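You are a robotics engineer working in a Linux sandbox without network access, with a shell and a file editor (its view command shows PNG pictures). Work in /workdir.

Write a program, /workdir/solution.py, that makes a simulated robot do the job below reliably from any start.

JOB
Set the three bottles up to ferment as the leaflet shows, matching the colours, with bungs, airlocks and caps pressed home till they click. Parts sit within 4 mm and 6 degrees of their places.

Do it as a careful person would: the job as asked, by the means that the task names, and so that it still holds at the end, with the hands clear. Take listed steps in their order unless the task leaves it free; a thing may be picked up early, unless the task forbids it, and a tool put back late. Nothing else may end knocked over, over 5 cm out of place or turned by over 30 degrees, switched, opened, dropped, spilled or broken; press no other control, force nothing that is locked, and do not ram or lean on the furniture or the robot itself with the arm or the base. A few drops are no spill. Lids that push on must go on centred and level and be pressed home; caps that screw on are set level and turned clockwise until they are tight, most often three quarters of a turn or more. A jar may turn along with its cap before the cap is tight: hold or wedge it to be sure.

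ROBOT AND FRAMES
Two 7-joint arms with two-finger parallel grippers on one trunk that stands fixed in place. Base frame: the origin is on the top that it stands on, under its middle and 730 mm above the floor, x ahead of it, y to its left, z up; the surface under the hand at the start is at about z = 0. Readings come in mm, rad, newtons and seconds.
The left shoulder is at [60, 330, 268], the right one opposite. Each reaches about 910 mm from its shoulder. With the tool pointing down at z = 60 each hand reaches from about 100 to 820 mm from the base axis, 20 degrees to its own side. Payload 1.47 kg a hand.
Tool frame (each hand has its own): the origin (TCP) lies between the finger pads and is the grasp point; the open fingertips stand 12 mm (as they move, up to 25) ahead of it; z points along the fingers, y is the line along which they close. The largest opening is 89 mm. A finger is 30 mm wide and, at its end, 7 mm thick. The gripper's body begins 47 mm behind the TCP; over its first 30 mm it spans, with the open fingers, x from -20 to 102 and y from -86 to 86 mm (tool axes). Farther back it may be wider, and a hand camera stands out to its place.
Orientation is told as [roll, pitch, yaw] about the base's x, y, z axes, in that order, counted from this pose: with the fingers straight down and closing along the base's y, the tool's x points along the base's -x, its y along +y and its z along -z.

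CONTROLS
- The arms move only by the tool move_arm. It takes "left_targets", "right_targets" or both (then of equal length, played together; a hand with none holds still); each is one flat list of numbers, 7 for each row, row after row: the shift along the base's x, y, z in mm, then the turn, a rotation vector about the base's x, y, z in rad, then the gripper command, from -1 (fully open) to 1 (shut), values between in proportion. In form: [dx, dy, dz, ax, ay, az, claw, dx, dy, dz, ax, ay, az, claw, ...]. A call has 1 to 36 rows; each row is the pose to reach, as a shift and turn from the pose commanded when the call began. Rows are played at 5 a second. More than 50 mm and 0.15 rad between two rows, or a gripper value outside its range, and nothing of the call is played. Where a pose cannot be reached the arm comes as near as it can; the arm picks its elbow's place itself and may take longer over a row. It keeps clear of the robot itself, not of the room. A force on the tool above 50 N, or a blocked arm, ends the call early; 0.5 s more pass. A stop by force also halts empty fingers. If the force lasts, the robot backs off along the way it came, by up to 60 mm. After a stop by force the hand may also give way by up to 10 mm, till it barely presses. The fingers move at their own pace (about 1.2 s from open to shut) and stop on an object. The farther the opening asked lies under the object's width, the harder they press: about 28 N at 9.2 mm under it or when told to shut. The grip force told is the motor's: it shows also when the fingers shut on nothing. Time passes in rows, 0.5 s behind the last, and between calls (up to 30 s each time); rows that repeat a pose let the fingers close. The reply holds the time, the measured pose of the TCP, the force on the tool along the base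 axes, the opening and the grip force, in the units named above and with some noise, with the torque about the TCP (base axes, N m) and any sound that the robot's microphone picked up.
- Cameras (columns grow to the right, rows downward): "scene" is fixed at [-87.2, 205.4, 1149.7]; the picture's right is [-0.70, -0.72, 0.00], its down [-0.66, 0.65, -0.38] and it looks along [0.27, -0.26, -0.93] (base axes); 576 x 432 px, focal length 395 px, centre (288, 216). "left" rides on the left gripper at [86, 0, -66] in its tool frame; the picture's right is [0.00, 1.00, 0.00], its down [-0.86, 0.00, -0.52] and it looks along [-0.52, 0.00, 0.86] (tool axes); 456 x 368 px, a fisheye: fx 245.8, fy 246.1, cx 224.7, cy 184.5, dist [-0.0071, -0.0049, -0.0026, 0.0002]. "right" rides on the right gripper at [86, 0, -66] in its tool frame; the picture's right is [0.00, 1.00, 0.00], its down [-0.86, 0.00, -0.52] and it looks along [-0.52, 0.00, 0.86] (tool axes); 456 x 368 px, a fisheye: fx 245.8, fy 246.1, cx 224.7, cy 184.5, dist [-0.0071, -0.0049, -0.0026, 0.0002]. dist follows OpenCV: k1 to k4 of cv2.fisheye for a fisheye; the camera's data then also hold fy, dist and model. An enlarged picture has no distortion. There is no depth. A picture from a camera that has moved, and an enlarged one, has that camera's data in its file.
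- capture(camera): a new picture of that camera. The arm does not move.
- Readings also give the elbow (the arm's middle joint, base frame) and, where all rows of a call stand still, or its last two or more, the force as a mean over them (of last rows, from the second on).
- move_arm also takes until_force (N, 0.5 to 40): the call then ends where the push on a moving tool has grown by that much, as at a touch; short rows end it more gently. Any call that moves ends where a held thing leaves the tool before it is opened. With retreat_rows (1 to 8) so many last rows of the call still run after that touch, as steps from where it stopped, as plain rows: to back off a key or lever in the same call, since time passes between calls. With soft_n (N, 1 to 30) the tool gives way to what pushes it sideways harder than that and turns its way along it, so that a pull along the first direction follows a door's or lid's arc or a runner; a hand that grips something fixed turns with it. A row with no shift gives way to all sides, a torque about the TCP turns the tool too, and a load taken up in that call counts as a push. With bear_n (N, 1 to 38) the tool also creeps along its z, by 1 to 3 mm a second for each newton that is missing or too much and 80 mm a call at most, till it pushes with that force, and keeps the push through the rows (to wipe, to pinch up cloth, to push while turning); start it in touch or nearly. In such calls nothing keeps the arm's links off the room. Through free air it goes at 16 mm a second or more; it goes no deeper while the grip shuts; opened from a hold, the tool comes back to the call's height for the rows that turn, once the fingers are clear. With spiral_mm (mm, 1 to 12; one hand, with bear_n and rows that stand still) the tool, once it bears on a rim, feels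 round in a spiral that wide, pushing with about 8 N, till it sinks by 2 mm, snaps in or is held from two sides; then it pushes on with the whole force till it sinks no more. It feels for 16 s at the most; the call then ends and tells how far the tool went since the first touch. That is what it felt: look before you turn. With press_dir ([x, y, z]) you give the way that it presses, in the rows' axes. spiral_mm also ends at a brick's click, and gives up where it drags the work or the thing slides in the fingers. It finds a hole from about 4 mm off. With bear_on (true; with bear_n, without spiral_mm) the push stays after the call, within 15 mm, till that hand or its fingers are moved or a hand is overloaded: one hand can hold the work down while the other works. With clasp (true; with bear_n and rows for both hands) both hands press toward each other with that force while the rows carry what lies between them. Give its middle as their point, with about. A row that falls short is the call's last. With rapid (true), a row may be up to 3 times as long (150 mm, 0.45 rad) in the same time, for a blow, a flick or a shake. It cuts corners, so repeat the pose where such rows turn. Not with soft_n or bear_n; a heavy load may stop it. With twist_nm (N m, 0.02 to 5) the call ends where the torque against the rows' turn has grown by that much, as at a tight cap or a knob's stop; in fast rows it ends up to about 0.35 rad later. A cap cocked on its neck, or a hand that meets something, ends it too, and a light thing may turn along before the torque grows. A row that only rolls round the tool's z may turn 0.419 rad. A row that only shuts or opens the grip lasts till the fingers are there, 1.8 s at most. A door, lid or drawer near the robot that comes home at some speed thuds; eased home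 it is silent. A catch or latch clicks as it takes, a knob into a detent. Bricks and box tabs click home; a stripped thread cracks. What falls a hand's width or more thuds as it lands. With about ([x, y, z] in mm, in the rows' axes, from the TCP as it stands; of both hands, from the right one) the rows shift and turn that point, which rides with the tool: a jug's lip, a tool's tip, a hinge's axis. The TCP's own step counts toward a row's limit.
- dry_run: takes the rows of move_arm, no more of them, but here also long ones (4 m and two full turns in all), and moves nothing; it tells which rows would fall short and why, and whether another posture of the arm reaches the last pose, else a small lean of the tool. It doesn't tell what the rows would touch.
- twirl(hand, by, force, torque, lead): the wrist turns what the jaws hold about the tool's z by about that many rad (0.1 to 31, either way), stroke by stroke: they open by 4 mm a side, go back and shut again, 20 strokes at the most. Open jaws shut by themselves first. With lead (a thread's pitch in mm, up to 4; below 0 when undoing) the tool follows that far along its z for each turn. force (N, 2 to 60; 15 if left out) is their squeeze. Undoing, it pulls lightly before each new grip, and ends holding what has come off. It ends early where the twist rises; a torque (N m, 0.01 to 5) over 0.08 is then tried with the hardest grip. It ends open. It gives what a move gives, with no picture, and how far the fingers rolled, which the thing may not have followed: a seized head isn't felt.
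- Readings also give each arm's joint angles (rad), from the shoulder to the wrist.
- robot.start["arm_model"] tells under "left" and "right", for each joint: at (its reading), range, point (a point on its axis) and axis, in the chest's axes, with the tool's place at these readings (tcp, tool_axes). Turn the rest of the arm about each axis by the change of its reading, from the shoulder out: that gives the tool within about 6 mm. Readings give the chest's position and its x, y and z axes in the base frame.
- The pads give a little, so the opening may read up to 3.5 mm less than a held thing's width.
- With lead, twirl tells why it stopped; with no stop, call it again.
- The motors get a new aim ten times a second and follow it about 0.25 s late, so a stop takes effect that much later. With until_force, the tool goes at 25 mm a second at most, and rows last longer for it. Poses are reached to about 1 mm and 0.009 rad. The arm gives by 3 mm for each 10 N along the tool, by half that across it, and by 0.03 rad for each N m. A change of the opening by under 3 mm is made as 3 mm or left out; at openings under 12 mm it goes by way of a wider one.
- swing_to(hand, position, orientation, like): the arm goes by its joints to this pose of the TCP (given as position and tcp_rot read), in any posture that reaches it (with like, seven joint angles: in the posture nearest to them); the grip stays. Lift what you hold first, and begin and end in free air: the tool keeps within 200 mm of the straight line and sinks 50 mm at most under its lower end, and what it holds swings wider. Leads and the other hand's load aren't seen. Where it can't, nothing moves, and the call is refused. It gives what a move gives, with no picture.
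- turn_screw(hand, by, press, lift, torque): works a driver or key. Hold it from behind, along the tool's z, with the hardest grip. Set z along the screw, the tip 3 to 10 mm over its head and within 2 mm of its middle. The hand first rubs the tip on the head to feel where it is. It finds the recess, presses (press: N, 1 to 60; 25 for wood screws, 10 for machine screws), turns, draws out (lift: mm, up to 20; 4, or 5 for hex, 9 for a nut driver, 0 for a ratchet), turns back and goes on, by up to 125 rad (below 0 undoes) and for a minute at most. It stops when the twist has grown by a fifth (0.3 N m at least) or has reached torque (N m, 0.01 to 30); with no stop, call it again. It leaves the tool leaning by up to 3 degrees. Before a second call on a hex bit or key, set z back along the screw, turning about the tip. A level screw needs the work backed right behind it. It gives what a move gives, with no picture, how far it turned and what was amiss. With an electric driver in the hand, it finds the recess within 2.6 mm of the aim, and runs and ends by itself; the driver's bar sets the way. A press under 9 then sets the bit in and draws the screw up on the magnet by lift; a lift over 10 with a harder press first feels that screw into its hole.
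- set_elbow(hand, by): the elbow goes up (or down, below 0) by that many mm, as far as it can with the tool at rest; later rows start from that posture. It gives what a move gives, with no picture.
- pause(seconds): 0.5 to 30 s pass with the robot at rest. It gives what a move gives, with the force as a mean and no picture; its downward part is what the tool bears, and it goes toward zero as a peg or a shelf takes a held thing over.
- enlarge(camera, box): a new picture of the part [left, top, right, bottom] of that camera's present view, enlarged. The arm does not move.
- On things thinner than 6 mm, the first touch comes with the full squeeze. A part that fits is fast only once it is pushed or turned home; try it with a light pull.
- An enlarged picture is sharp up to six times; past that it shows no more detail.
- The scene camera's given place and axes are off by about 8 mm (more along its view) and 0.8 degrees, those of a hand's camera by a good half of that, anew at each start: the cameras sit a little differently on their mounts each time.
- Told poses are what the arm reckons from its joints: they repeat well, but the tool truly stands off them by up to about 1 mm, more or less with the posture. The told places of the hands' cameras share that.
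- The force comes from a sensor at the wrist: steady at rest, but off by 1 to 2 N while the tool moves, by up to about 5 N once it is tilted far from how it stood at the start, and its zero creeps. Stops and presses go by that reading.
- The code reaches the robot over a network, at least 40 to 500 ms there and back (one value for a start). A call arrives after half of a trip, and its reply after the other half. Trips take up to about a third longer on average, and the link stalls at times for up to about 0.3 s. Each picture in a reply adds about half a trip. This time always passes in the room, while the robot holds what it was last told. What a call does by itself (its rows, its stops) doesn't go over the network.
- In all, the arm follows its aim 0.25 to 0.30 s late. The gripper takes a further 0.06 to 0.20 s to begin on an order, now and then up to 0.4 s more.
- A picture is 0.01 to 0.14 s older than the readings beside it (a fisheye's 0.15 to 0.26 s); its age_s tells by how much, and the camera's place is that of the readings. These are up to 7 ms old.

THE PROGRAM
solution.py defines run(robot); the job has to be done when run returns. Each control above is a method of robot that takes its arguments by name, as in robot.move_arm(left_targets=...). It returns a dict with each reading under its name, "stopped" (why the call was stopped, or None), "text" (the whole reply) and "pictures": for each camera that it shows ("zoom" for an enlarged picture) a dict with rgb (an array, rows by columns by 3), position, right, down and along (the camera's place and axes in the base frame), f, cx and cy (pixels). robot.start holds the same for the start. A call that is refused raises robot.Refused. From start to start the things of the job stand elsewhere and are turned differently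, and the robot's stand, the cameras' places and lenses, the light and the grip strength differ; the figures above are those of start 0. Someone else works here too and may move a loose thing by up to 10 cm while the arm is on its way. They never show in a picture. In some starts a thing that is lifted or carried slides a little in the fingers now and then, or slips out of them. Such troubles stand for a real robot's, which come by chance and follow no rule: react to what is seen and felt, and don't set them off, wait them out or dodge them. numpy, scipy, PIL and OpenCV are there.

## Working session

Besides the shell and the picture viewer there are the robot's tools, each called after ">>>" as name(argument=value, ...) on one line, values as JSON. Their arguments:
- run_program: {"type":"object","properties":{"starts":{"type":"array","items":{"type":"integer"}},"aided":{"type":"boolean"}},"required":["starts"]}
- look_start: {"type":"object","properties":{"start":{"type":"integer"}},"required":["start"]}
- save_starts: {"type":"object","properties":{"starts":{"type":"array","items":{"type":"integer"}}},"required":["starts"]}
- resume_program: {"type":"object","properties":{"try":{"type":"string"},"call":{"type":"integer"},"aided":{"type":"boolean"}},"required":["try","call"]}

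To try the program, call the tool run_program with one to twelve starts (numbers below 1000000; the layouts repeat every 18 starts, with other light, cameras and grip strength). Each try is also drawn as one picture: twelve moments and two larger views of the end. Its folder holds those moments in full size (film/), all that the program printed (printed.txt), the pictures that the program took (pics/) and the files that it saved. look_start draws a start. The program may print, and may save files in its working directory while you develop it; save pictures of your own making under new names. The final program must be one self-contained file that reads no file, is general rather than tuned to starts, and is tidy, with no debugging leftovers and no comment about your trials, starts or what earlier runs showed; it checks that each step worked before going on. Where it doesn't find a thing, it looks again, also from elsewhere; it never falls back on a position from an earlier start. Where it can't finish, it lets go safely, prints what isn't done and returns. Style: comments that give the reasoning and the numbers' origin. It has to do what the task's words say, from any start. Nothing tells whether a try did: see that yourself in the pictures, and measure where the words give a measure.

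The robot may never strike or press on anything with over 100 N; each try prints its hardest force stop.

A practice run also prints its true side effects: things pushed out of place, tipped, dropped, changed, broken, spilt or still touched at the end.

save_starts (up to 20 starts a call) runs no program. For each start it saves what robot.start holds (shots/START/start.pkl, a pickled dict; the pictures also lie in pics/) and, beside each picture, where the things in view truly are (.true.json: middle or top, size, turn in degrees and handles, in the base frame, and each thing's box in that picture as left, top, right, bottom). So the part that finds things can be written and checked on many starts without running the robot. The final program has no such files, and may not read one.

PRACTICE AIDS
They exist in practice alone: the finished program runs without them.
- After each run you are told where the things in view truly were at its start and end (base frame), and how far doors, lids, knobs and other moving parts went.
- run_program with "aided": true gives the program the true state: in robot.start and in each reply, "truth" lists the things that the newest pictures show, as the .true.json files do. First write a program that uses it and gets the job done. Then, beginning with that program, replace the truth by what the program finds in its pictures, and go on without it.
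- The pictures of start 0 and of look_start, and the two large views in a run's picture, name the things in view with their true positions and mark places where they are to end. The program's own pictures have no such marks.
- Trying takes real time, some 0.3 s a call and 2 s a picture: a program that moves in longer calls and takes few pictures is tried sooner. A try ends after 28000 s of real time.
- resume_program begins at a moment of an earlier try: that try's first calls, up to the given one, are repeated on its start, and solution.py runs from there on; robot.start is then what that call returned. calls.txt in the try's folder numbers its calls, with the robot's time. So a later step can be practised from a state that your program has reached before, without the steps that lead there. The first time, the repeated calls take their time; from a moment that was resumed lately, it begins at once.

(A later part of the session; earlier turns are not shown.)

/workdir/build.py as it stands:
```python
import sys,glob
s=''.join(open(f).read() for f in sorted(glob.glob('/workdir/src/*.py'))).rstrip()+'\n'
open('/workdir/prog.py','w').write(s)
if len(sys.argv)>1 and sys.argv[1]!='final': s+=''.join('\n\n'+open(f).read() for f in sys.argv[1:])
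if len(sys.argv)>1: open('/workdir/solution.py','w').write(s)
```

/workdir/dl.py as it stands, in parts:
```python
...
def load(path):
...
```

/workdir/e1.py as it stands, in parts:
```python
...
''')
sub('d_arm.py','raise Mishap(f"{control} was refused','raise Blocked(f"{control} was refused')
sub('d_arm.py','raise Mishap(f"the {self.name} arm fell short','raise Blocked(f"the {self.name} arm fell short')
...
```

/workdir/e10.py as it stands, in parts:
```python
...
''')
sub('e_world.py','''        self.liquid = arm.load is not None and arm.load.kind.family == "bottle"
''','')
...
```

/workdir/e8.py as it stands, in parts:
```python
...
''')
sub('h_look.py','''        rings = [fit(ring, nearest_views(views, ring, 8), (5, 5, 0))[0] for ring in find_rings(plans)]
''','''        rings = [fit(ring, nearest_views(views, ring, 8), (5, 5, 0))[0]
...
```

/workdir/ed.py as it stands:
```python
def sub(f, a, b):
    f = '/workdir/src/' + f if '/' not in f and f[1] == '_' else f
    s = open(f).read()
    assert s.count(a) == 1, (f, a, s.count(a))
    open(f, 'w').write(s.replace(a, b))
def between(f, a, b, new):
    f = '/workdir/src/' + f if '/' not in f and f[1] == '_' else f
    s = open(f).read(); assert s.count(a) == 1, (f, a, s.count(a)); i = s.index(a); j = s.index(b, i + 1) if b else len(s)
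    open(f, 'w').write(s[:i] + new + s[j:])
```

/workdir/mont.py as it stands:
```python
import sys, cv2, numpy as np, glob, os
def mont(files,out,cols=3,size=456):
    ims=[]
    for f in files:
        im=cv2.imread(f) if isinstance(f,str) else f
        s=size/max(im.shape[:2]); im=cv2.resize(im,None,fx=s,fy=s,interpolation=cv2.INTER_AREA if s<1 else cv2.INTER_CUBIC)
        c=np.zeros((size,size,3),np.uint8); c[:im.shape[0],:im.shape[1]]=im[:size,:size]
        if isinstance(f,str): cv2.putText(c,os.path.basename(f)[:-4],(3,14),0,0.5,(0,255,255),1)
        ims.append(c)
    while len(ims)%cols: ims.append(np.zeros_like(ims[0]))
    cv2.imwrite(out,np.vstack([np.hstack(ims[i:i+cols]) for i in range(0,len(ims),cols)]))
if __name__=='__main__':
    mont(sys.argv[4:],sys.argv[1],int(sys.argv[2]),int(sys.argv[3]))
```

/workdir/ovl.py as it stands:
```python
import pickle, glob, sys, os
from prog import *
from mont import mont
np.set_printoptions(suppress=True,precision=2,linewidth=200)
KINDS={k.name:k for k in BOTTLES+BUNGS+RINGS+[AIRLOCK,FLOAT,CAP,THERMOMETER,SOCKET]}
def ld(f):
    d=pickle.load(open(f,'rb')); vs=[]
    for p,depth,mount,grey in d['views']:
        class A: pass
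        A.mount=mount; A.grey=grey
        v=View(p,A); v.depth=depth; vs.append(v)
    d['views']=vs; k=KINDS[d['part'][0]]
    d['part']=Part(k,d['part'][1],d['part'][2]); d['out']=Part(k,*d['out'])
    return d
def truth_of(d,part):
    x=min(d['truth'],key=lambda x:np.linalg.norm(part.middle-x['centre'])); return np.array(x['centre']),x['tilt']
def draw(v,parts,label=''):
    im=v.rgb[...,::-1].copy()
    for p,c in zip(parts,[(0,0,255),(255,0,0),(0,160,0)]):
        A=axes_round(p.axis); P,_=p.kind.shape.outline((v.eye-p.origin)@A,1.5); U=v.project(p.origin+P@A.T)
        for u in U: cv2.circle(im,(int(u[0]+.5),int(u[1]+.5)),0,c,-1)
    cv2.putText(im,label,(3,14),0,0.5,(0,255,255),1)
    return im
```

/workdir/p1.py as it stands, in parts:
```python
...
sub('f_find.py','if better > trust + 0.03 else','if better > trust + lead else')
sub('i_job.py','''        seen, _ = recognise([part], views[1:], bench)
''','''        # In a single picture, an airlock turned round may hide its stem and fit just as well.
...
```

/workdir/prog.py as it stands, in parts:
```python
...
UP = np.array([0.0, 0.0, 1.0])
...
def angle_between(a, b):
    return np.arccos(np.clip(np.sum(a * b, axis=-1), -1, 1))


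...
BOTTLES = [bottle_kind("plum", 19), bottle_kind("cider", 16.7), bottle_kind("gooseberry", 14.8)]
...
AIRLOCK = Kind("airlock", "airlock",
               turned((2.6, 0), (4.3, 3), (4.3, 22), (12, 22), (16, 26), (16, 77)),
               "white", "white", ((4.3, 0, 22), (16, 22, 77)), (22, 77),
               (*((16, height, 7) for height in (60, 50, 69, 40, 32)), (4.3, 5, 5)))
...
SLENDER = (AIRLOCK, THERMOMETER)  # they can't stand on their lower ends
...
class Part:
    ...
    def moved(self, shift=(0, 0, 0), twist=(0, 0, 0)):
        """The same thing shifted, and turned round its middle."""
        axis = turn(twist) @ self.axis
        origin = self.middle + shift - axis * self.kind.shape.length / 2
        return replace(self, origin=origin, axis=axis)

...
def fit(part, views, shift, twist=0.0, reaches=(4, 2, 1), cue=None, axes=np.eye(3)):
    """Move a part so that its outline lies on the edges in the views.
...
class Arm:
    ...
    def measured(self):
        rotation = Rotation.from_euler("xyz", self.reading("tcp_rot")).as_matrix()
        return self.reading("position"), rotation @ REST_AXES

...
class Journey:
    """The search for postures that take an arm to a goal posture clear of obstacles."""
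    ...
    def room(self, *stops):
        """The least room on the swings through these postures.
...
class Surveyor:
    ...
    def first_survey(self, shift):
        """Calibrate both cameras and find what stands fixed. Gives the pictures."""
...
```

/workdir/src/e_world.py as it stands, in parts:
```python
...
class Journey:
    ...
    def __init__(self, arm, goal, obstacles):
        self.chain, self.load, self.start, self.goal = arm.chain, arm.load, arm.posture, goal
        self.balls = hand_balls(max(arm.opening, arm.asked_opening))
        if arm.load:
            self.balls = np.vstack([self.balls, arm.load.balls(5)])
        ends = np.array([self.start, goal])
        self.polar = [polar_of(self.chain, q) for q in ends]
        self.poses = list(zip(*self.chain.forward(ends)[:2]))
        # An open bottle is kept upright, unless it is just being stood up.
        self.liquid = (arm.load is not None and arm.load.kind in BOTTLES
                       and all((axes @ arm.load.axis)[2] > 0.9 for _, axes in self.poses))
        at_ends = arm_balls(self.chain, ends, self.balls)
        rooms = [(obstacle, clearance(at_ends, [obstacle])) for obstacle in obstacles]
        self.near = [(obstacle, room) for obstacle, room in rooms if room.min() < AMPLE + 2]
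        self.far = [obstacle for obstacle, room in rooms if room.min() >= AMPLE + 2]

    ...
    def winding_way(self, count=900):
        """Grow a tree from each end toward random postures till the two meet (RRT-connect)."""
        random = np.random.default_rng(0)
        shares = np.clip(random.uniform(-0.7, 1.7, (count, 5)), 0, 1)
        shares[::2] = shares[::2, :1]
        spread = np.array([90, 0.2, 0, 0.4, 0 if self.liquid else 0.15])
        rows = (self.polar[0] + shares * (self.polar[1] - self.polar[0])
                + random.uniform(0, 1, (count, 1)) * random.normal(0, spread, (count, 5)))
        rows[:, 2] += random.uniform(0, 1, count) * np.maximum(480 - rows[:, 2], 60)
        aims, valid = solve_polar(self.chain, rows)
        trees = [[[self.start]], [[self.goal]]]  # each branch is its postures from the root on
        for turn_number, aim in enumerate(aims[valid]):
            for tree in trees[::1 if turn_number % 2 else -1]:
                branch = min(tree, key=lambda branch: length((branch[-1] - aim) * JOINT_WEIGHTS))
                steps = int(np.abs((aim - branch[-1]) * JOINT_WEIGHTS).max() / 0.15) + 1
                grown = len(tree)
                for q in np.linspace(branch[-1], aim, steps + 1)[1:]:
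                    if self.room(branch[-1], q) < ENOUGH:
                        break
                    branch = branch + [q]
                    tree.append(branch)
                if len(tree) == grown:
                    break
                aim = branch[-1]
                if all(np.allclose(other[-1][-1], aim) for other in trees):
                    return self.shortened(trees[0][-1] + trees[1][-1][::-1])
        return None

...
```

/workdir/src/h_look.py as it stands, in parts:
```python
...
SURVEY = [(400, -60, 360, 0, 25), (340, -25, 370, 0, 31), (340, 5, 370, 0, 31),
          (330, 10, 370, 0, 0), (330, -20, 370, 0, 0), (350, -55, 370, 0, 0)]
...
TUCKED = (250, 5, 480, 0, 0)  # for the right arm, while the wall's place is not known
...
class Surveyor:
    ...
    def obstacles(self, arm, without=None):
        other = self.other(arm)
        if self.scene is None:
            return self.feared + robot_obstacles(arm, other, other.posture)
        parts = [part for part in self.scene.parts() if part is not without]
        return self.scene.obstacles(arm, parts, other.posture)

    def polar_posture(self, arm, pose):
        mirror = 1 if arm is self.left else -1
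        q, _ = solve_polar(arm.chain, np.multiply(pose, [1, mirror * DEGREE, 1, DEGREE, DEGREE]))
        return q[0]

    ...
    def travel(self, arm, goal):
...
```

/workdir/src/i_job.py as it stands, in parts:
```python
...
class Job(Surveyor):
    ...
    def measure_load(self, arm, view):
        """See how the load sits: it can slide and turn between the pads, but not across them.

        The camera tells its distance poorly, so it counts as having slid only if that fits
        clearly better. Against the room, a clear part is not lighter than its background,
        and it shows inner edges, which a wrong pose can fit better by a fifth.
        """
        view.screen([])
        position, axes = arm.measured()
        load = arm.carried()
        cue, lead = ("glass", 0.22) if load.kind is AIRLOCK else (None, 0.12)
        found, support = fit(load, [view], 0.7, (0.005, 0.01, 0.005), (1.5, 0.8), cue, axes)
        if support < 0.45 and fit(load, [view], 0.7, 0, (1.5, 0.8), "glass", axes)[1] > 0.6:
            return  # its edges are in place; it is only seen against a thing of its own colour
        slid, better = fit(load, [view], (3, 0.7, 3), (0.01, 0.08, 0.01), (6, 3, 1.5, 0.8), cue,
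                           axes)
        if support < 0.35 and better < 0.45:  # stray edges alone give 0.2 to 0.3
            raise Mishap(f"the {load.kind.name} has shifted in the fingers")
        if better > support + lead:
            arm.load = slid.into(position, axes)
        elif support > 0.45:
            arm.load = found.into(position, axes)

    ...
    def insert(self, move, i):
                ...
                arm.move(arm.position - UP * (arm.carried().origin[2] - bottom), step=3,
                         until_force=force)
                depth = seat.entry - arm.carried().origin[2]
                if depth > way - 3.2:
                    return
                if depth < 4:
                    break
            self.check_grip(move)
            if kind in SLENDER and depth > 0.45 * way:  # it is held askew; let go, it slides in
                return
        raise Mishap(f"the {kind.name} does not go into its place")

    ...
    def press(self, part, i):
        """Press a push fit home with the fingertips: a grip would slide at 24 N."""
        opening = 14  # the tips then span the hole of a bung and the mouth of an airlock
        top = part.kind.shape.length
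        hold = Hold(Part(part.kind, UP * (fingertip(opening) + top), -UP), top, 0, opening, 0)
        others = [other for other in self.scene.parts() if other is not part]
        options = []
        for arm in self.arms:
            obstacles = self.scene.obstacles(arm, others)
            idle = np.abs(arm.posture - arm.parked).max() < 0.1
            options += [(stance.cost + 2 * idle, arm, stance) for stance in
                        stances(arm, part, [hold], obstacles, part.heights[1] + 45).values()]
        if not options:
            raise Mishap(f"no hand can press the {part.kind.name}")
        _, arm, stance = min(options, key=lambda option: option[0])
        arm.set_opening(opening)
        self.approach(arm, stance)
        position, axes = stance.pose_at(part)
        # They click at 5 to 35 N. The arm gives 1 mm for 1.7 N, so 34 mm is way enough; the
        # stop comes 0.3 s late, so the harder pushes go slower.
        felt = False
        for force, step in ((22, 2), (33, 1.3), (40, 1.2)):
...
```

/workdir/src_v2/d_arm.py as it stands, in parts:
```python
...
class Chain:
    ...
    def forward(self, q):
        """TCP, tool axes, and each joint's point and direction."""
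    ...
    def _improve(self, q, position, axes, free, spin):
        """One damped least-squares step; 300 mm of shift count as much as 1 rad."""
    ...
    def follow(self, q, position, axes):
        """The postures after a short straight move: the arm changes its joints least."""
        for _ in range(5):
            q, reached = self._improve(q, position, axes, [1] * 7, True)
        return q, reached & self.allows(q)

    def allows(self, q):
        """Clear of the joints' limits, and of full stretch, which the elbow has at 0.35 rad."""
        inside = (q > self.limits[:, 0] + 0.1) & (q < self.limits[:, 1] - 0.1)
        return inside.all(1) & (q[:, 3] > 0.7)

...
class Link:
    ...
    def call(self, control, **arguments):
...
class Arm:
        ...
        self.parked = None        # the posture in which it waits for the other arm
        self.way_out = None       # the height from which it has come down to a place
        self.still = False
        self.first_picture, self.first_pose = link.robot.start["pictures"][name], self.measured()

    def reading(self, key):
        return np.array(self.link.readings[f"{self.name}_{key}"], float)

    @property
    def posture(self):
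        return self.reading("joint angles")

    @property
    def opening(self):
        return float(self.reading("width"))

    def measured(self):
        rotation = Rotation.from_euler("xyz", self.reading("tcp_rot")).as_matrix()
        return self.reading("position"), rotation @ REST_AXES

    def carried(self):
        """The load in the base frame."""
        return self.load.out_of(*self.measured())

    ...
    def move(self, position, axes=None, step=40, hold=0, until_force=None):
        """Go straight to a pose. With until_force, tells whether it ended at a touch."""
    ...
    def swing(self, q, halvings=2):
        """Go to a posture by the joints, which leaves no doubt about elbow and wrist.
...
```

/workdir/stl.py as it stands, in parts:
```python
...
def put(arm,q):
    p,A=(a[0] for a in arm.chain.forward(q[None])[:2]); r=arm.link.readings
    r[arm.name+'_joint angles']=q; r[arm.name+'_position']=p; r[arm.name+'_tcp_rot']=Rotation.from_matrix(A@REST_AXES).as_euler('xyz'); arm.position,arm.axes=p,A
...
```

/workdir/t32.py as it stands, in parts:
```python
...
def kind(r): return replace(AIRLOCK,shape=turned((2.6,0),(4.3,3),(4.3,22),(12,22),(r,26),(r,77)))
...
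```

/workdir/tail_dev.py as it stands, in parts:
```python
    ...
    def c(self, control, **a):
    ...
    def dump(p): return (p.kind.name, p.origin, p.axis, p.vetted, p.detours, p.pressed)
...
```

```bash
cd /workdir; export OMP_NUM_THREADS=1; grep -E "^\[(1[4-7][0-9])\]" runs/030_start348/log.txt | cut -c1-170 | head -60; cat > t42.py <<'E'
from ovl import *
for f in sorted(glob.glob('runs/030_start348/ov/1[4-9]?_e_load_bottle.pkl')):
    d=ld(f); p=d['part']; v=d['views']; axes=d['a'][-1]; out=[]
    for dz in (0,5,10,15):
        s,b=fit(p.moved(-UP*dz),v,(3,0.7,3),(0.01,0.08,0.01),(6,3,1.5,0.8),None,axes); out.append(f"{b:.2f} {(s.middle-p.middle).round(1)} {np.degrees(angle_between(s.axis,p.axis)):.0f}")
    print(f[-21:-18],'%.2f'%fit(p,v,0.7,(0.005,0.01,0.005),(1.5,0.8),None,axes)[1],*out,sep=' | ')
E
python3 t42.py
```

```text
[140] L move [ 0.   0.  64.2] rot 0.0 uf=None t=184.9 at [480.6 324.2 221.1] w=33.2 g=25.3 F=[-0.3, 0.1, -4.9]  
[141]   FIT measure_load cider bottle sup 0.91 d=[ 0.1 -0.1  0.3] dang=0.3 o=[480.3 324.2  65. ] tilt=0.3 
[141]   FIT measure_load cider bottle sup 0.95 d=[ 0.6 -0.  -0.1] dang=0.8 o=[480.1 324.2  64.6] tilt=0.8 
[141] == fetch 7s True
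[142] L swing to [390.1 100.5 400. ] t=186.8 at [390.1 100.6 400.5] w=32.8 g=25.1 F=[-0.2, 0.1, -5.2]  
[143] L swing to [390.2 100.5 255. ] t=188.1 at [390.  100.8 254.9] w=32.8 g=24.9 F=[-0.1, 0.3, -4.9]  
[144] L move [0. 0. 0.] rot 0.0 uf=None t=189.0 at [390.1 100.8 255.1] w=32.8 g=25.6 F=[0.1, 0.5, -4.8]  
[145]   FIT measure_load cider bottle sup 0.45 d=[ 0.3  1.  -0.1] dang=0.4 o=[390.3 102.   98.9] tilt=0.1 
[145]   FIT measure_load cider bottle sup 0.42 d=[ 0.3  1.  -0.1] dang=0.0 o=[389.8 101.9  98.9] tilt=0.4 
[145]   FIT measure_load cider bottle sup 0.61 d=[0.7 0.3 0.8] dang=5.0 o=[396.6 100.4 100.1] tilt=4.5 
[145]   FIT measure_seat yellow ring sup 0.95 d=[ 0.4  0.1 -0.1] dang=0.0 o=[390.5 100.5  18.9] tilt=0.0 
[146] L move [  6.1  -1.2 -45.1] rot 4.5 uf=None t=190.9 at [396.6  99.9 209.5] w=32.8 g=24.7 F=[0.0, 0.1, -4.7]  
[147]   FIT measure_load cider bottle sup 0.67 d=[ 0.  -0.2 -0.1] dang=0.2 o=[391.2 100.   54.4] tilt=0.3 
[147]   FIT measure_load cider bottle sup 0.67 d=[-0.6  0.2 -1.1] dang=0.4 o=[390.9 100.   53.3] tilt=0.7 
[147]   FIT measure_seat yellow ring sup 0.96 d=[-0.  -0.1 -0.2] dang=0.0 o=[390.5 100.4  18.8] tilt=0.0 
[148] L move [-0.7  0.4 -7.4] rot 0.0 uf=None t=192.2 at [395.6  99.3 202.8] w=32.8 g=25.1 F=[-0.2, 0.3, -4.6]  
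[149] L move [ 0.2  0.6 -0.4] rot 0.0 uf=None t=193.3 at [395.5 100.5 202.4] w=32.8 g=25.3 F=[-0.3, 0.4, -4.8]  
[150] L move [  0.    0.  -33.3] rot 0.0 uf=5 t=196.0 at [396.1 100.6 181. ] w=32.8 g=25.4 F=[0.1, 0.2, -3.0] STOP stopped in row 10 (left hand): the force on the tool ch
[151] L move [  0.    0.  -11.9] rot 0.0 uf=12 t=197.4 at [396.6 100.3 180.9] w=32.8 g=25.0 F=[0.1, -0.2, -3.1] STOP stopped in row 4 (left hand): the force on the tool c
[152] L move [-1.1  0.6 29.2] rot 0.0 uf=None t=198.8 at [395.2 101.4 210.1] w=32.8 g=24.5 F=[-0.2, 0.4, -5.0]  
[153]   FIT measure_load cider bottle sup 0.66 d=[ 0.6 -0.1 -0.3] dang=0.3 o=[390.7 101.3  54.7] tilt=0.5 
[153]   FIT measure_load cider bottle sup 0.65 d=[-0.   0.2 -2. ] dang=0.5 o=[390.3 101.3  52.9] tilt=0.7 
[153]   FIT measure_seat yellow ring sup 0.94 d=[-0.1 -0.2 -0.2] dang=0.0 o=[390.4 100.2  18.8] tilt=0.0 
[154] L move [-0.3 -1.1 -7.7] rot 0.0 uf=None t=200.2 at [394.4  99.9 202.2] w=32.8 g=25.4 F=[-0.1, 0.4, -4.8]  
[155] L move [  0.    0.  -32.8] rot 0.0 uf=5 t=202.8 at [394.1  99.9 180.6] w=32.8 g=25.1 F=[-0.1, 0.4, -2.8] STOP stopped in row 10 (left hand): the force on the tool c
[156] L move [  0.    0.  -11.2] rot 0.0 uf=12 t=204.2 at [395.   99.4 180.5] w=32.8 g=25.4 F=[-0.4, -0.2, -3.4] STOP stopped in row 4 (left hand): the force on the tool 
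[157] L move [ 0.2  1.2 29.9] rot 0.0 uf=None t=205.7 at [394.6 100.9 210.6] w=32.8 g=25.1 F=[-0.3, 0.2, -4.9]  
[158]   FIT measure_load cider bottle sup 0.67 d=[ 0.5  0.3 -0.2] dang=0.3 o=[390.8 101.3  55. ] tilt=0.5 
[158]   FIT measure_load cider bottle sup 0.64 d=[-0.1  0.7 -1.6] dang=0.5 o=[390.5 101.3  53.6] tilt=0.9 
[158]   FIT measure_seat yellow ring sup 0.94 d=[-0.1  0.  -0.3] dang=0.0 o=[390.4 100.3  18.7] tilt=0.0 
[159] L move [-3.4 -1.1 -8. ] rot 0.0 uf=None t=207.0 at [391.2  99.6 202.5] w=32.8 g=24.7 F=[-0.3, 0.4, -4.7]  
[160] L move [  0.    0.  -32.9] rot 0.0 uf=5 t=209.7 at [391.2  99.7 179.8] w=32.8 g=24.8 F=[-0.1, 0.5, -2.9] STOP stopped in row 10 (left hand): the force on the tool c
[161] L move [  0.    0.  -10.2] rot 0.0 uf=12 t=211.2 at [392.   99.7 180.1] w=32.8 g=24.9 F=[0.1, 0.0, -3.6] STOP stopped in row 4 (left hand): the force on the tool ch
[162] L move [ 1.8  0.4 30.5] rot 0.0 uf=None t=212.7 at [393.2 100.6 210.7] w=32.8 g=24.9 F=[0.0, 0.1, -4.8]  
[163]   FIT measure_load cider bottle sup 0.67 d=[ 1.5  0.1 -0.5] dang=1.0 o=[392.3 101.2  54.6] tilt=1.5 
[163]   FIT measure_load cider bottle sup 0.65 d=[ 0.9  0.4 -1.6] dang=1.4 o=[392.2 101.2  53.5] tilt=1.9 
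[163]   FIT measure_seat yellow ring sup 0.93 d=[ 0.1  0.2 -0.2] dang=0.0 o=[390.5 100.4  18.8] tilt=0.0 
[164] L move [ 5.3 -1.3 -7.7] rot 1.5 uf=None t=214.0 at [398.4  99.  203. ] w=32.8 g=25.6 F=[-0.2, 0.0, -5.0]  
[165] L move [  0.   0. -33.] rot 0.0 uf=5 t=216.7 at [398.3  99.2 180.8] w=32.8 g=25.3 F=[-0.4, 0.3, -3.0] STOP stopped in row 11 (left hand): the force on the tool chan
[166] L move [  0.    0.  -10.8] rot 0.0 uf=12 t=218.2 at [398.8  98.8 180.9] w=32.8 g=24.7 F=[-0.4, 0.3, -2.6] STOP stopped in row 4 (left hand): the force on the tool c
[167] L move [-2.7  0.3 30.1] rot 0.0 uf=None t=219.6 at [395.8  99.5 210.5] w=32.8 g=25.2 F=[-0.4, 0.3, -5.0]  
[168]   FIT measure_load cider bottle sup 0.69 d=[-0.5 -0.   0.1] dang=0.4 o=[389.5 100.8  54.6] tilt=0.5 
[168]   FIT measure_load cider bottle sup 0.65 d=[-1.6  0.4 -0.5] dang=0.5 o=[389.4 100.8  54.1] tilt=0.3 
[168]   FIT measure_seat yellow ring sup 0.95 d=[ 0.   0.1 -0.2] dang=0.0 o=[390.5 100.5  18.8] tilt=0.0 
[169] L move [ 1.   2.6 -7.6] rot 0.0 uf=None t=220.9 at [396.7 101.6 203.2] w=32.8 g=25.0 F=[-0.2, 0.1, -4.7]  
[170] L move [  0.    0.  -33.3] rot 0.0 uf=5 t=223.7 at [396.5 101.3 180.5] w=32.8 g=25.2 F=[-0.4, 0.0, -3.0] STOP stopped in row 11 (left hand): the force on the tool c
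[171] L move [  0.    0.  -10.6] rot 0.0 uf=12 t=225.2 at [397.3 101.7 180.5] w=32.8 g=25.8 F=[0.5, -1.1, -3.5] STOP stopped in row 4 (left hand): the force on the tool c
[172] L move [-0.6 -1.8 30.4] rot 0.0 uf=None t=226.7 at [396.1  99.7 210.8] w=32.8 g=25.2 F=[-0.4, 0.2, -4.9]  
[173]   FIT measure_load cider bottle sup 0.65 d=[ 0.7 -0.7 -0.2] dang=0.7 o=[390.9  99.8  54.7] tilt=0.3 
[173]   FIT measure_load cider bottle sup 0.67 d=[-0.4 -0.4 -0. ] dang=2.1 o=[391.6  99.5  54.9] tilt=1.5 
[173]   FIT measure_seat yellow ring sup 0.95 d=[-0.1 -0.  -0.2] dang=0.0 o=[390.4 100.4  18.8] tilt=0.0 
[174] L move [-0.5 -2.4 -7.7] rot 0.0 uf=None t=228.0 at [395.3  97.6 202.8] w=32.8 g=25.7 F=[-0.4, 0.3, -4.9]  
[175] L move [  0.    0.  -32.7] rot 0.0 uf=5 t=230.7 at [395.4  98.1 180. ] w=32.8 g=24.7 F=[0.0, 0.0, -2.8] STOP stopped in row 10 (left hand): the force on the tool ch
[176] L move [ 0.   0.  -9.9] rot 0.0 uf=12 t=232.2 at [395.8  97.6 180.1] w=32.8 g=24.6 F=[-0.1, 1.0, -2.7] STOP stopped in row 4 (left hand): the force on the tool chan
[177] L move [-0.4  2.4 31. ] rot 0.0 uf=None t=233.7 at [395.2 100.2 211.1] w=32.8 g=25.0 F=[-0.1, 0.2, -5.0]  
[178]   FIT measure_load cider bottle sup 0.68 d=[ 0.2  1.1 -0.1] dang=0.3 o=[390.5 101.7  54.9] tilt=0.2 
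[178]   FIT measure_load cider bottle sup 0.67 d=[-0.9  1.2  0.5] dang=1.3 o=[390.8 101.7  55.5] tilt=1.3 
[178]   FIT measure_seat yellow ring sup 0.93 d=[-0.  -0.1 -0.2] dang=0.0 o=[390.4 100.4  18.8] tilt=0.0 
[179] L move [-6.1 -1.3 -7.9] rot 0.0 uf=None t=235.0 at [389.4  98.5 203.6] w=32.8 g=24.9 F=[0.6, 0.1, -3.9]  
141 | 0.91 | 0.95 [ 0.6 -0.  -0.1] 1 | 0.94 [ 0.5 -0.1 -0.3] 1 | 0.83 [ 0.4 -0.  -2.4] 1 | 0.70 [ 0.1 -0.1 -6.4] 2
145 | 0.45 | 0.61 [0.7 0.3 0.8] 5 | 0.91 [ 3.2 -0.1 -4.9] 2 | 0.78 [ 2.2  0.1 -6.1] 3 | 0.74 [ -1.    1.1 -10.8] 4
147 | 0.67 | 0.67 [-0.6  0.2 -1.1] 0 | 0.86 [ 1.6 -0.6 -6.1] 3 | 0.81 [ 0.8 -0.4 -6.9] 2 | 0.79 [ -2.5   0.5 -11.1] 1
153 | 0.66 | 0.65 [-0.   0.2 -2. ] 1 | 0.89 [ 1.9 -0.5 -6.1] 2 | 0.81 [ 1.2 -0.3 -6.8] 2 | 0.79 [ -2.3   0.6 -11. ] 0
158 | 0.67 | 0.64 [-0.1  0.7 -1.6] 1 | 0.91 [ 2.  -0.1 -5.6] 2 | 0.78 [ 0.8  0.2 -7. ] 1 | 0.78 [ -2.2   1.  -10.6] 0
163 | 0.67 | 0.65 [ 0.9  0.4 -1.6] 1 | 0.87 [ 2.8 -0.2 -5.5] 1 | 0.77 [-0.9  0.7 -9.5] 1 | 0.78 [ -1.5   0.8 -10.4] 1
168 | 0.69 | 0.65 [-1.6  0.4 -0.5] 0 | 0.88 [ 0.8 -0.4 -4.7] 3 | 0.81 [-0.1 -0.2 -5.7] 2 | 0.75 [ -3.5   0.8 -10. ] 0
173 | 0.65 | 0.67 [-0.4 -0.4 -0. ] 2 | 0.91 [ 2.3 -1.2 -4.9] 2 | 0.77 [ 0.5 -0.7 -6.8] 1 | 0.73 [ -2.4   0.1 -10.4] 1
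178 | 0.68 | 0.67 [-0.9  1.2  0.5] 1 | 0.94 [ 1.6  0.5 -4.3] 2 | 0.75 [-0.4  1.  -6.4] 1 | 0.76 [-2.5  1.6 -9.4] 0
185 | 0.42 | 0.67 [1.5 0.2 0.1] 4 | 0.83 [ 3.6 -0.3 -4.8] 1 | 0.76 [-0.3  0.6 -8.5] 3 | 0.72 [-0.1  0.8 -9.7] 3
191 | 0.39 | 0.70 [-1.4 -0.   3.2] 1 | 0.94 [ 0.8 -0.7 -4. ] 5 | 0.85 [ 0.1 -0.5 -4.7] 5 | 0.72 [-3.7  0.6 -9.3] 3
```

```bash
cd /workdir; export OMP_NUM_THREADS=1; cat > t43.py <<'E'
from ovl import *
rows=[]
for f in sorted(glob.glob(sys.argv[1])):
    if f.endswith('_b.pkl'): continue
    d=ld(f)
    if not d['truth']: continue
    p=d['part']; v=d['views']; axes=d['a'][-1]; cue='glass' if p.kind is AIRLOCK else None
    t,tilt=truth_of(d,p)
    def err(q): return np.linalg.norm(q.middle-t)
    fo,s=fit(p,v,0.7,(0.005,0.01,0.005),(1.5,0.8),cue,axes); r=[(s,err(fo))]
    for dz in (0,5,10):
        q,b=fit(p.moved(-UP*dz),v,(3,0.7,3),(0.01,0.08,0.01),(6,3,1.5,0.8),cue,axes); r.append((b,err(q)))
    rows.append((f,p.kind.family,err(p),r))
pickle.dump(rows,open(sys.argv[2],'wb'))
E
(python3 t43.py 'runs/02[3-6]_*/ov/*e_load_*.pkl' v/r1.pkl &) ; timeout 570 python3 t43.py 'runs/02[7-9]_*/ov/*e_load_*.pkl' v/r2.pkl; sleep 20; ls -la v/r?.pkl
```

```text
-rw-r--r-- 1 agent agent 211791 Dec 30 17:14 v/r1.pkl
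-rw-r--r-- 1 agent agent 117606 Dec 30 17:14 v/r2.pkl
```

```bash
cd /workdir; cat > t44.py <<'E'
import pickle, numpy as np
R=pickle.load(open('v/r1.pkl','rb'))+pickle.load(open('v/r2.pkl','rb'))
def choose(fam,e0,r,n):
    lead=0.22 if fam=='airlock' else 0.12
    (s,es),(b,eb)=r[0],max(r[1:1+n])
    if s<0.35 and b<0.45: return np.nan
    return eb if b>s+lead else es if s>0.45 else e0
for fam in ('bottle','bung','airlock','float','cap','thermometer'):
    X=[x for x in R if x[1]==fam]
    for n in (1,2,3):
        E=np.array([choose(fam,x[2],x[3],n) for x in X]); print(fam,len(X),n,'alarm',np.isnan(E).sum(),np.nanpercentile(E,[50,90,99,100]).round(1),'>3:',(E>3).sum())
for f,fam,e0,r in R:
    a,b=choose(fam,e0,r,1),choose(fam,e0,r,3)
    if not abs(a-b)<0.7 and not (np.isnan(a) and np.isnan(b)): print(f[5:],'%.1f -> %.1f'%(a,b),[(round(s,2),round(float(e),1)) for s,e in np.array(r).tolist()])
E
python3 t44.py | cut -c1-170
```

```text
bottle 233 1 alarm 0 [  1.2  51.  205.7 209. ] >3: 24
bottle 233 2 alarm 0 [  1.2  51.  205.7 209. ] >3: 24
bottle 233 3 alarm 0 [  1.2  51.  205.7 209. ] >3: 24
bung 241 1 alarm 2 [  1.1  81.7 256.3 258.5] >3: 32
bung 241 2 alarm 2 [  1.2  81.3 256.3 258.5] >3: 56
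bung 241 3 alarm 2 [  1.2  81.3 256.3 258.5] >3: 59
airlock 325 1 alarm 2 [  1.2 139.3 299.9 318.8] >3: 67
airlock 325 2 alarm 2 [  1.2 139.3 299.9 318.8] >3: 68
airlock 325 3 alarm 2 [  1.2 139.3 299.9 318.8] >3: 68
float 238 1 alarm 0 [  1.1  76.7 314.2 318.6] >3: 32
float 238 2 alarm 0 [  1.1  76.7 314.2 318.6] >3: 32
float 238 3 alarm 0 [  1.1  76.7 314.2 318.6] >3: 32
cap 294 1 alarm 0 [  0.9   1.9 274.7 318.1] >3: 28
cap 294 2 alarm 0 [  0.9   1.9 274.7 318.1] >3: 28
cap 294 3 alarm 0 [  0.9   2.  274.7 318.1] >3: 28
thermometer 71 1 alarm 0 [1.4 2.3 3.7 3.7] >3: 3
thermometer 71 2 alarm 0 [1.4 2.3 3.7 3.7] >3: 3
thermometer 71 3 alarm 0 [1.4 2.3 3.7 3.7] >3: 3
023_start300/ov/547_e_load_bung.pkl 1.1 -> 3.3 [(0.71, 1.1), (0.81, 1.0), (0.85, 3.3), (0.82, 4.7)]
023_start300/ov/582_e_load_bung.pkl 1.0 -> 6.7 [(0.73, 1.0), (0.79, 1.4), (0.86, 4.1), (0.89, 6.7)]
024_start309/ov/191_e_load_bung.pkl 0.3 -> 4.1 [(0.68, 0.3), (0.75, 0.9), (0.83, 4.1), (0.81, 5.8)]
024_start309/ov/347_e_load_bung.pkl 1.4 -> 2.2 [(0.47, 0.4), (0.73, 1.4), (0.73, 2.2), (0.69, 3.4)]
024_start312/ov/209_e_load_bung.pkl 0.7 -> 2.8 [(0.71, 0.7), (0.75, 0.6), (0.84, 2.8), (0.82, 3.9)]
025_start313/ov/212_e_load_bung.pkl 0.6 -> 3.4 [(0.7, 0.6), (0.8, 1.6), (0.83, 3.4), (0.79, 4.9)]
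025_start320/ov/748_e_load_cap.pkl 0.9 -> 2.6 [(0.76, 0.9), (0.87, 0.8), (0.85, 1.4), (0.88, 2.6)]
025_start323/ov/334_e_load_bung.pkl 81.0 -> 78.4 [(0.67, 81.0), (0.78, 79.9), (0.81, 78.4), (0.79, 77.4)]
025_start323/ov/414_e_load_bung.pkl 82.3 -> 79.8 [(0.55, 82.3), (0.63, 81.3), (0.68, 79.8), (0.53, 75.6)]
026_start325/ov/187_e_load_bung.pkl 1.1 -> 3.3 [(0.77, 1.1), (0.84, 1.7), (0.89, 3.3), (0.86, 4.1)]
026_start327/ov/187_e_load_bung.pkl 0.7 -> 3.8 [(0.69, 0.7), (0.75, 0.9), (0.85, 3.8), (0.83, 5.3)]
026_start327/ov/192_e_load_bung.pkl 1.1 -> 3.9 [(0.42, 2.8), (0.71, 1.1), (0.76, 1.4), (0.84, 3.9)]
026_start327/ov/248_e_load_bung.pkl 0.7 -> 3.2 [(0.67, 0.7), (0.73, 1.7), (0.78, 2.6), (0.81, 3.2)]
026_start329/ov/184_e_load_bung.pkl 0.7 -> 4.9 [(0.67, 0.7), (0.71, 1.4), (0.83, 4.9), (0.81, 6.6)]
026_start329/ov/187_e_load_bung.pkl 1.0 -> 5.4 [(0.68, 1.0), (0.7, 1.7), (0.83, 5.4), (0.82, 7.1)]
026_start329/ov/211_e_load_bung.pkl 0.5 -> 3.7 [(0.71, 0.5), (0.82, 1.3), (0.85, 3.7), (0.84, 4.9)]
026_start329/ov/215_e_load_bung.pkl 0.9 -> 4.5 [(0.71, 0.9), (0.8, 2.8), (0.85, 4.5), (0.8, 6.0)]
026_start333/ov/213_e_load_bung.pkl 1.3 -> 3.0 [(0.71, 1.4), (0.87, 1.3), (0.92, 3.0), (0.91, 4.0)]
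026_start333/ov/240_e_load_bung.pkl 1.1 -> 3.7 [(0.74, 1.1), (0.85, 2.4), (0.88, 3.7), (0.86, 4.6)]
027_start334/ov/186_e_load_bung.pkl 2.2 -> 4.5 [(0.7, 0.9), (0.86, 2.2), (0.87, 4.5), (0.85, 5.7)]
027_start344/ov/214_e_load_bung.pkl 1.6 -> 3.8 [(0.75, 1.6), (0.85, 2.7), (0.87, 3.8), (0.84, 4.6)]
027_start344/ov/244_e_load_bung.pkl 2.1 -> 3.5 [(0.47, 2.0), (0.82, 2.1), (0.87, 3.5), (0.85, 4.6)]
027_start344/ov/373_e_load_airlock.pkl 0.6 -> 5.1 [(0.52, 0.6), (0.56, 2.9), (0.8, 5.1), (0.35, 8.5)]
027_start346/ov/194_e_load_bung.pkl 1.0 -> 3.7 [(0.53, 1.0), (0.54, 1.1), (0.67, 3.7), (0.49, 8.7)]
027_start346/ov/198_e_load_bung.pkl 1.8 -> 5.3 [(0.7, 1.8), (0.76, 2.8), (0.83, 5.3), (0.52, 10.0)]
027_start346/ov/224_e_load_bung.pkl 2.0 -> 5.3 [(0.7, 2.0), (0.8, 4.0), (0.83, 5.3), (0.8, 6.2)]
027_start346/ov/256_e_load_bung.pkl 0.9 -> 3.7 [(0.67, 0.9), (0.74, 2.3), (0.78, 3.1), (0.8, 3.7)]
028_start331/ov/213_e_load_bung.pkl 0.9 -> 3.8 [(0.69, 0.9), (0.78, 1.6), (0.82, 3.8), (0.8, 5.1)]
028_start331/ov/334_e_load_bung.pkl 0.9 -> 2.1 [(0.46, 0.9), (0.6, 0.9), (0.64, 2.1), (0.62, 4.8)]
028_start336/ov/185_e_load_bung.pkl 0.8 -> 3.4 [(0.7, 0.8), (0.82, 2.0), (0.83, 3.4), (0.6, 9.4)]
028_start336/ov/215_e_load_bung.pkl 1.0 -> 3.5 [(0.68, 1.0), (0.74, 0.4), (0.83, 3.5), (0.8, 5.1)]
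028_start336/ov/219_e_load_bung.pkl 0.6 -> 4.2 [(0.69, 0.6), (0.78, 1.5), (0.84, 4.2), (0.83, 5.7)]
028_start336/ov/381_e_load_bung.pkl 1.1 -> 3.0 [(0.28, 1.0), (0.81, 1.1), (0.85, 3.0), (0.58, 7.8)]
028_start337/ov/225_e_load_bung.pkl 0.8 -> 3.7 [(0.7, 0.8), (0.78, 1.5), (0.83, 3.7), (0.56, 8.6)]
```

```bash
cd /workdir; export OMP_NUM_THREADS=1; cat > p2.py <<'E'
from ed import *
sub('i_job.py','''        slid, better = fit(load, [view], (3, 0.7, 3), (0.01, 0.08, 0.01), (6, 3, 1.5, 0.8), cue,
                           axes)
''','''        # The long flanks of glass fit wherever it has slid along them: try it lower down, too.
        drops = (0, 5, 10) if load.kind.rim == "glass" else (0,)
        slid, better = max((fit(load.moved(-UP * drop), [view], (3, 0.7, 3), (0.01, 0.08, 0.01),
                                (6, 3, 1.5, 0.8), cue, axes) for drop in drops),
                           key=lambda result: result[1])
''')
sub('i_job.py','''            if kind in SLENDER and depth > 0.45 * way:  # it is held askew; let go, it slides in
                return
''','''            if kind in (*SLENDER, *BOTTLES) and depth > 0.45 * way:
                return  # it is in, but hangs lower or askew in the fingers; let go, it settles
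''')
sub('d_arm.py','''    def allows(self, q):
''','''    def elbow_raised(self, q, step=0.3):
        """Postures that bring the elbow straight up; the tool only turns round its own z."""
        q, way = q[None], []
        position, axes, _, _ = self.forward(q)
        for third in np.linspace(q[0, 2], 0, int(abs(q[0, 2]) / step) + 2)[1:]:
            q = np.where(np.arange(7) == 2, third, q)
            for _ in range(12):
                q, reached = self._improve(q, position, axes, [1, 1, 0, 1, 1, 1, 0], False)
            if not (reached & self.allows(q))[0]:
                break
            way.append(q[0])
        return way

    def allows(self, q):
''')
sub('h_look.py','''        for arm in self.arms:
            arm.move(arm.position + UP * max(0, 380 - arm.position[2]))
''','''        for arm in self.arms:
            arm.move(arm.position + UP * max(0, 380 - arm.position[2]))
            if abs(arm.posture[2]) > 0.9:  # with the elbow far out, a swing would dip too deep
                with suppress(Blocked):
                    for q in arm.chain.elbow_raised(arm.posture):
                        self.travel(arm, q)
''')
E
python3 p2.py; python3 build.py tail_dev.py; awk 'length>100' src/*.py; ls shots | wc -l; cat > t45.py <<'E'
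from stl import *
import time
def go(j,a,goal):
    if np.abs(goal-a.posture).max()<0.05: return ''
    J=Journey(a,goal,j.obstacles(a)); fl=[]; ww=J.winding_way
    J.winding_way=lambda:(fl.append('~'),ww())[1]
    st=J.way()
    if st is None: return 'NOWAY'
    r=J.room(J.start,*st); put(a,goal); return ''.join(fl)+f'{r:.0f}'
files=sum([sorted(glob.glob(g)) for g in sys.argv[1:]],[])
for f in files:
    S=pickle.load(open(f,'rb'))
    class R: start=S; Refused=Exception
    j=Job(R); out=[]; odd=False
    for a in j.arms:
        q=a.posture[None]; p,A,_,_=a.chain.forward(q); q0=q[0]
        for z in np.linspace(p[0,2],max(380,p[0,2]),6): q,ok=a.chain.follow(q,np.array([[*p[0,:2],z]]),A)
        put(a,q[0])
        if abs(q[0,2])>0.9 or abs(q[0,4])>1:
            odd=True; W=a.chain.elbow_raised(q[0]); out.append(f"{a.name} {q0} -> {W[-1] if W else None} "+' '.join(go(j,a,w) for w in W))
    r=[go(j,j.right,j.polar_posture(j.right,TUCKED)),go(j,j.left,j.polar_posture(j.left,SURVEY[0]))]
    if odd or any(not x.isdigit() or int(x)<15 for x in r): print(f.split('/')[1],*r,*out,flush=True)
print(len(files),'checked')
E
timeout 560 python3 t45.py 'runs/030_start340/st/start.pkl' 'runs/021_start300/st/start.pkl' 'shots/*/start.pkl' | cut -c1-250
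```

```text
38
030_start340 30 NOWAY left [-0.65  0.95  1.95  1.91 -0.87  1.67 -1.72] -> None  right [-1.43 -0.45  1.13  2.07  0.42  1.29  2.69] -> [-0.11 -0.15  0.    1.77 -0.    1.52  2.73] 30 30 30 30
021_start300 NOWAY 30 right [ 1.82 -0.68 -1.51  1.81 -0.69  1.42 -2.69] -> [ 2.73 -1.58 -0.3   1.4  -2.08  2.8  -2.77] 30 30 30 30
1009 30 30 right [ 1.3  -0.44 -1.06  2.13 -0.4   1.27 -2.73] -> [ 0.08 -0.19  0.    1.8  -0.    1.53 -2.77] 30 30 30 30
40 checked
```

```bash
cd /workdir; export OMP_NUM_THREADS=1; cat > p3.py <<'E'
from ed import *
between('d_arm.py','    def elbow_raised(self','    def allows(self, q):','')
sub('h_look.py','''            if abs(arm.posture[2]) > 0.9:  # with the elbow far out, a swing would dip too deep
                with suppress(Blocked):
                    for q in arm.chain.elbow_raised(arm.posture):
                        self.travel(arm, q)
''','''            if arm.elbow_out:
                with suppress(Blocked):
                    self.link.call("set_elbow", hand=arm.name, by=250)
''')
sub('d_arm.py','''    @property
    def opening(self):
''','''    @property
    def elbow_out(self):
        """Whether the elbow is swung so far aside that the hand would dip deep in a swing."""
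        return abs(self.posture[2]) > 0.9

    @property
    def opening(self):
''')
sub('e_world.py','''        ends = np.array([self.start, goal])
''','''        self.elbow_out = arm.elbow_out
        ends = np.array([self.start, goal])
''')
sub('e_world.py','''        trees = [[[self.start]]''','''        if self.elbow_out:  # the way leads through postures that are half like the start's
            aims += shares[::-1, :1] * (self.start - aims) + random.normal(0, 0.3, aims.shape)
            valid = self.chain.allows(aims)
        trees = [[[self.start]]''')
E
python3 p3.py; python3 build.py tail_dev.py; cat > t46.py <<'E'
from stl import *
import time
def swivel(c,q,sign,steps,stop_top=False):
    q=q[None].copy(); p,A,pts,_=c.forward(q); last=None
    for k in range(steps):
        tcp,_,pts,d=c.forward(q); Jm=np.concatenate([np.cross(d,tcp[:,None]-pts)/300,d],2)[0]
        n=np.linalg.svd(Jm.T)[2][-1]
        up=c.forward(q+0.01*n)[2][0,3,2]-pts[0,3,2]
        if stop_top:
            n=n*np.sign(up)
            if last is not None and n@last<0: break
        else: n=n*(np.sign(n@last) if last is not None else sign)
        last=n; q2,ok=c.follow(q+0.05*n,p,A)
        if not ok[0] or (not stop_top and c.forward(q2)[2][0,3,2]<400): break
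        q=q2
    return q[0]
def go(j,a,goal):
    J=Journey(a,goal,j.obstacles(a)); fl=[]; ww=J.winding_way
    J.winding_way=lambda:(fl.append('~'),ww())[1]
    t=time.time(); st=J.way()
    if st is None: return 'NOWAY'
    P=a.chain.forward(np.array(st))[0]
    return ''.join(fl)+f'{len(st)}st/{time.time()-t:.0f}s'
rnd=np.random.default_rng(int(sys.argv[1])); files=['runs/030_start340/st/start.pkl','runs/021_start300/st/start.pkl']*(sys.argv[1]=='0')+list(rnd.choice(sorted(glob.glob('shots/*/start.pkl')),18))
for k,f in enumerate(files):
    S=pickle.load(open(f,'rb'))
    class R: start=S; Refused=Exception
    j=Job(R)
    for a in j.arms:
        q=a.posture[None]; p,A,_,_=a.chain.forward(q)
        for z in np.linspace(p[0,2],max(380,p[0,2]),6): q,ok=a.chain.follow(q,np.array([[*p[0,:2],z]]),A)
        put(a,q[0])
    for a,goal in ((j.right,TUCKED),(j.left,SURVEY[0])):
        goal=j.polar_posture(a,goal); q=a.posture
        if 'shots' in f: q=swivel(a.chain,q,rnd.choice([-1,1]),rnd.integers(30,70))
        if abs(q[2])>0.9:
            put(a,q); r1=go(j,a,goal); q2=swivel(a.chain,q,0,200,True); put(a,q2); r2=go(j,a,goal)
            print(f.split('/')[1],a.name,q,r1,'| raised',q2,r2,flush=True)
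        put(a,goal)
E
(timeout 550 python3 t46.py 1 > o1.txt 2>&1 &); timeout 550 python3 t46.py 0 > o2.txt 2>&1; cat o2.txt o1.txt | cut -c1-170
```

```text
030_start340 right [-1.45 -0.41  1.07  1.75  0.35  1.59  2.73] 1st/0s | raised [-0.76 -0.18  0.58  1.77  0.1   1.53  2.95] 1st/0s
030_start340 left [-0.57  0.84  2.02  1.64 -0.77  1.85 -1.78] ~3st/1s | raised [-2.19  0.09  2.94  1.71 -0.02  1.53 -2.38] 2st/0s
021_start300 right [ 1.93 -0.59 -1.48  1.46 -0.59  1.71 -2.77] ~3st/1s | raised [ 1.94 -0.33 -1.73  1.48 -0.32  1.6  -2.95] 2st/0s
4 left [ 0.01  1.1   2.06  1.31 -1.18  2.12 -1.58] ~2st/1s | raised [ 0.89  0.16  0.    1.41 -0.    1.57 -2.25] 1st/0s
12 left [-0.76 -0.6   0.99  1.82  0.49  1.67 -2.94] 1st/0s | raised [ 0.68 -0.23 -0.03  1.85 -0.01  1.52 -2.49] 1st/0s
1016 left [ 1.63  0.86 -1.76  1.25  0.92  1.92 -2.95] 2st/0s | raised [ 0.72  0.23 -0.    1.32  0.    1.59 -2.43] 1st/0s
1007 left [-0.91 -0.66  1.1   1.73  0.59  1.72 -2.95] 1st/0s | raised [ 0.71 -0.16 -0.01  1.77 -0.    1.53 -2.44] 1st/0s
1008 left [-0.32  0.67  1.6   1.33 -0.69  1.78 -2.01] 2st/0s | raised [ 0.71  0.18 -0.02  1.38  0.    1.58 -2.45] 1st/0s
0 left [-0.41  0.91  1.91  1.42 -0.92  1.94 -1.89] ~3st/1s | raised [ 0.67  0.09 -0.03  1.49  0.    1.56 -2.51] 1st/0s
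1003 left [-0.68 -0.58  0.93  1.86  0.45  1.65 -2.94] 1st/0s | raised [ 0.63 -0.27 -0.    1.88 -0.    1.53 -2.51] 1st/0s
2 left [-0.24  1.06  2.01  1.33 -1.12  2.07 -1.81] ~2st/1s | raised [ 0.7   0.15 -0.03  1.42  0.    1.57 -2.47] 1st/0s
6 right [ 2.34 -1.02 -0.9   1.84 -0.8   1.95 -1.76] ~3st/1s | raised [ 0.6  -0.3   0.01  1.92  0.    1.53 -2.54] 1st/0s
1016 left [ 1.66  0.72 -1.6   1.27  0.75  1.82 -2.88] 2st/0s | raised [ 0.72  0.23 -0.    1.32  0.    1.59 -2.43] 1st/0s
8 left [ 1.36  0.84 -1.58  1.04  0.91  1.92 -2.95] 2st/0s | raised [ 0.61  0.38  0.03  1.1  -0.01  1.66 -2.51] 1st/0s
15 left [ 1.77  0.55 -1.57  1.42  0.55  1.7  -2.87] 2st/0s | raised [ 0.64  0.12  0.01  1.46 -0.    1.56 -2.48] 1st/0s
12 left [ 2.51 -1.08 -0.92  1.76 -0.9   2.02 -1.68] 1st/0s | raised [ 0.64 -0.23  0.    1.85  0.    1.52 -2.49] 1st/0s
1017 right [ 1.74  0.41 -1.41  1.43  0.4   1.63 -2.76] 1st/0s | raised [ 0.64  0.13  0.02  1.45 -0.    1.56 -2.48] 1st/0s
1016 left [ 1.64  0.54 -1.37  1.29  0.53  1.71 -2.76] 2st/0s | raised [ 0.72  0.23 -0.    1.32  0.    1.59 -2.43] 1st/0s
16 left [-0.43  0.65  1.65  1.4  -0.66  1.75 -2.04] 2st/0s | raised [ 0.7   0.13 -0.04  1.44  0.01  1.56 -2.48] 1st/0s
8 left [-0.1   0.86  1.62  1.04 -0.95  1.95 -2.06] 2st/0s | raised [ 0.64  0.38 -0.01  1.1   0.    1.66 -2.52] 1st/0s
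1 left [ 2.06 -0.56 -1.01  1.8  -0.47  1.65 -2.05] 1st/0s | raised [ 0.66 -0.21  0.    1.83  0.    1.52 -2.48] 1st/0s
8 left [ 0.05  1.21  2.21  1.   -1.57  2.29 -1.96] 2st/0s | raised [ 0.64  0.38 -0.01  1.1   0.    1.66 -2.52] 1st/0s
1006 left [ 1.4   0.74 -1.47  1.12  0.77  1.84 -2.93] 2st/0s | raised [ 0.61  0.34  0.    1.16 -0.    1.63 -2.53] 1st/0s
1008 left [ 1.6   0.37 -1.18  1.37  0.34  1.63 -2.68] 1st/0s | raised [ 0.68  0.18  0.02  1.38 -0.    1.58 -2.45] 1st/0s
5 left [-0.75 -0.86  0.95  1.84  0.69  1.82 -2.95] 1st/0s | raised [ 0.86 -0.28 -0.01  1.9  -0.    1.53 -2.29] 1st/0s
1013 left [-0.16  1.07  2.01  1.27 -1.15  2.1  -1.81] 2st/0s | raised [ 0.7   0.19 -0.01  1.36  0.    1.59 -2.45] 1st/0s
1007 left [-0.91 -0.66  1.1   1.73  0.59  1.72 -2.95] 1st/0s | raised [ 0.71 -0.16 -0.01  1.77 -0.    1.53 -2.44] 1st/0s
1006 left [-0.07  1.11  2.03  1.07 -1.33  2.16 -1.97] 2st/0s | raised [ 0.64  0.34 -0.04  1.16  0.01  1.63 -2.54] 1st/0s
1012 left [ 0.17  1.14  2.08  1.01 -1.42  2.21 -1.8 ] 2st/0s | raised [ 0.82  0.38 -0.03  1.11  0.01  1.65 -2.35] 1st/0s
12 left [-0.76 -0.6   0.99  1.82  0.49  1.67 -2.94] 1st/0s | raised [ 0.68 -0.23 -0.03  1.85 -0.01  1.52 -2.49] 1st/0s
1017 right [ 1.71  0.34 -1.31  1.43  0.33  1.61 -2.71] 1st/0s | raised [ 0.64  0.13  0.02  1.45 -0.    1.56 -2.48] 1st/0s
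```

```bash
cd /workdir; cat > tail_open.py <<'E'
np.set_printoptions(suppress=True, precision=2)
def run(robot):
    job = Job(robot); call = job.link.call
    def c(control, **a):
        r = call(control, **a); print(control, a.get('hand'), job.left.posture, job.left.measured()[0], job.right.posture, str(r['stopped'])[:80]); return r
    job.link.call = c
    def sweep(arm, shift):
        job.travel(arm, job.polar_posture(arm, SURVEY[0])); raise KeyboardInterrupt
    job.sweep = sweep
    try: job.first_survey(0)
    except KeyboardInterrupt: print('opening moves ok')
E
python3 build.py tail_open.py
```

```text
(no output)
```

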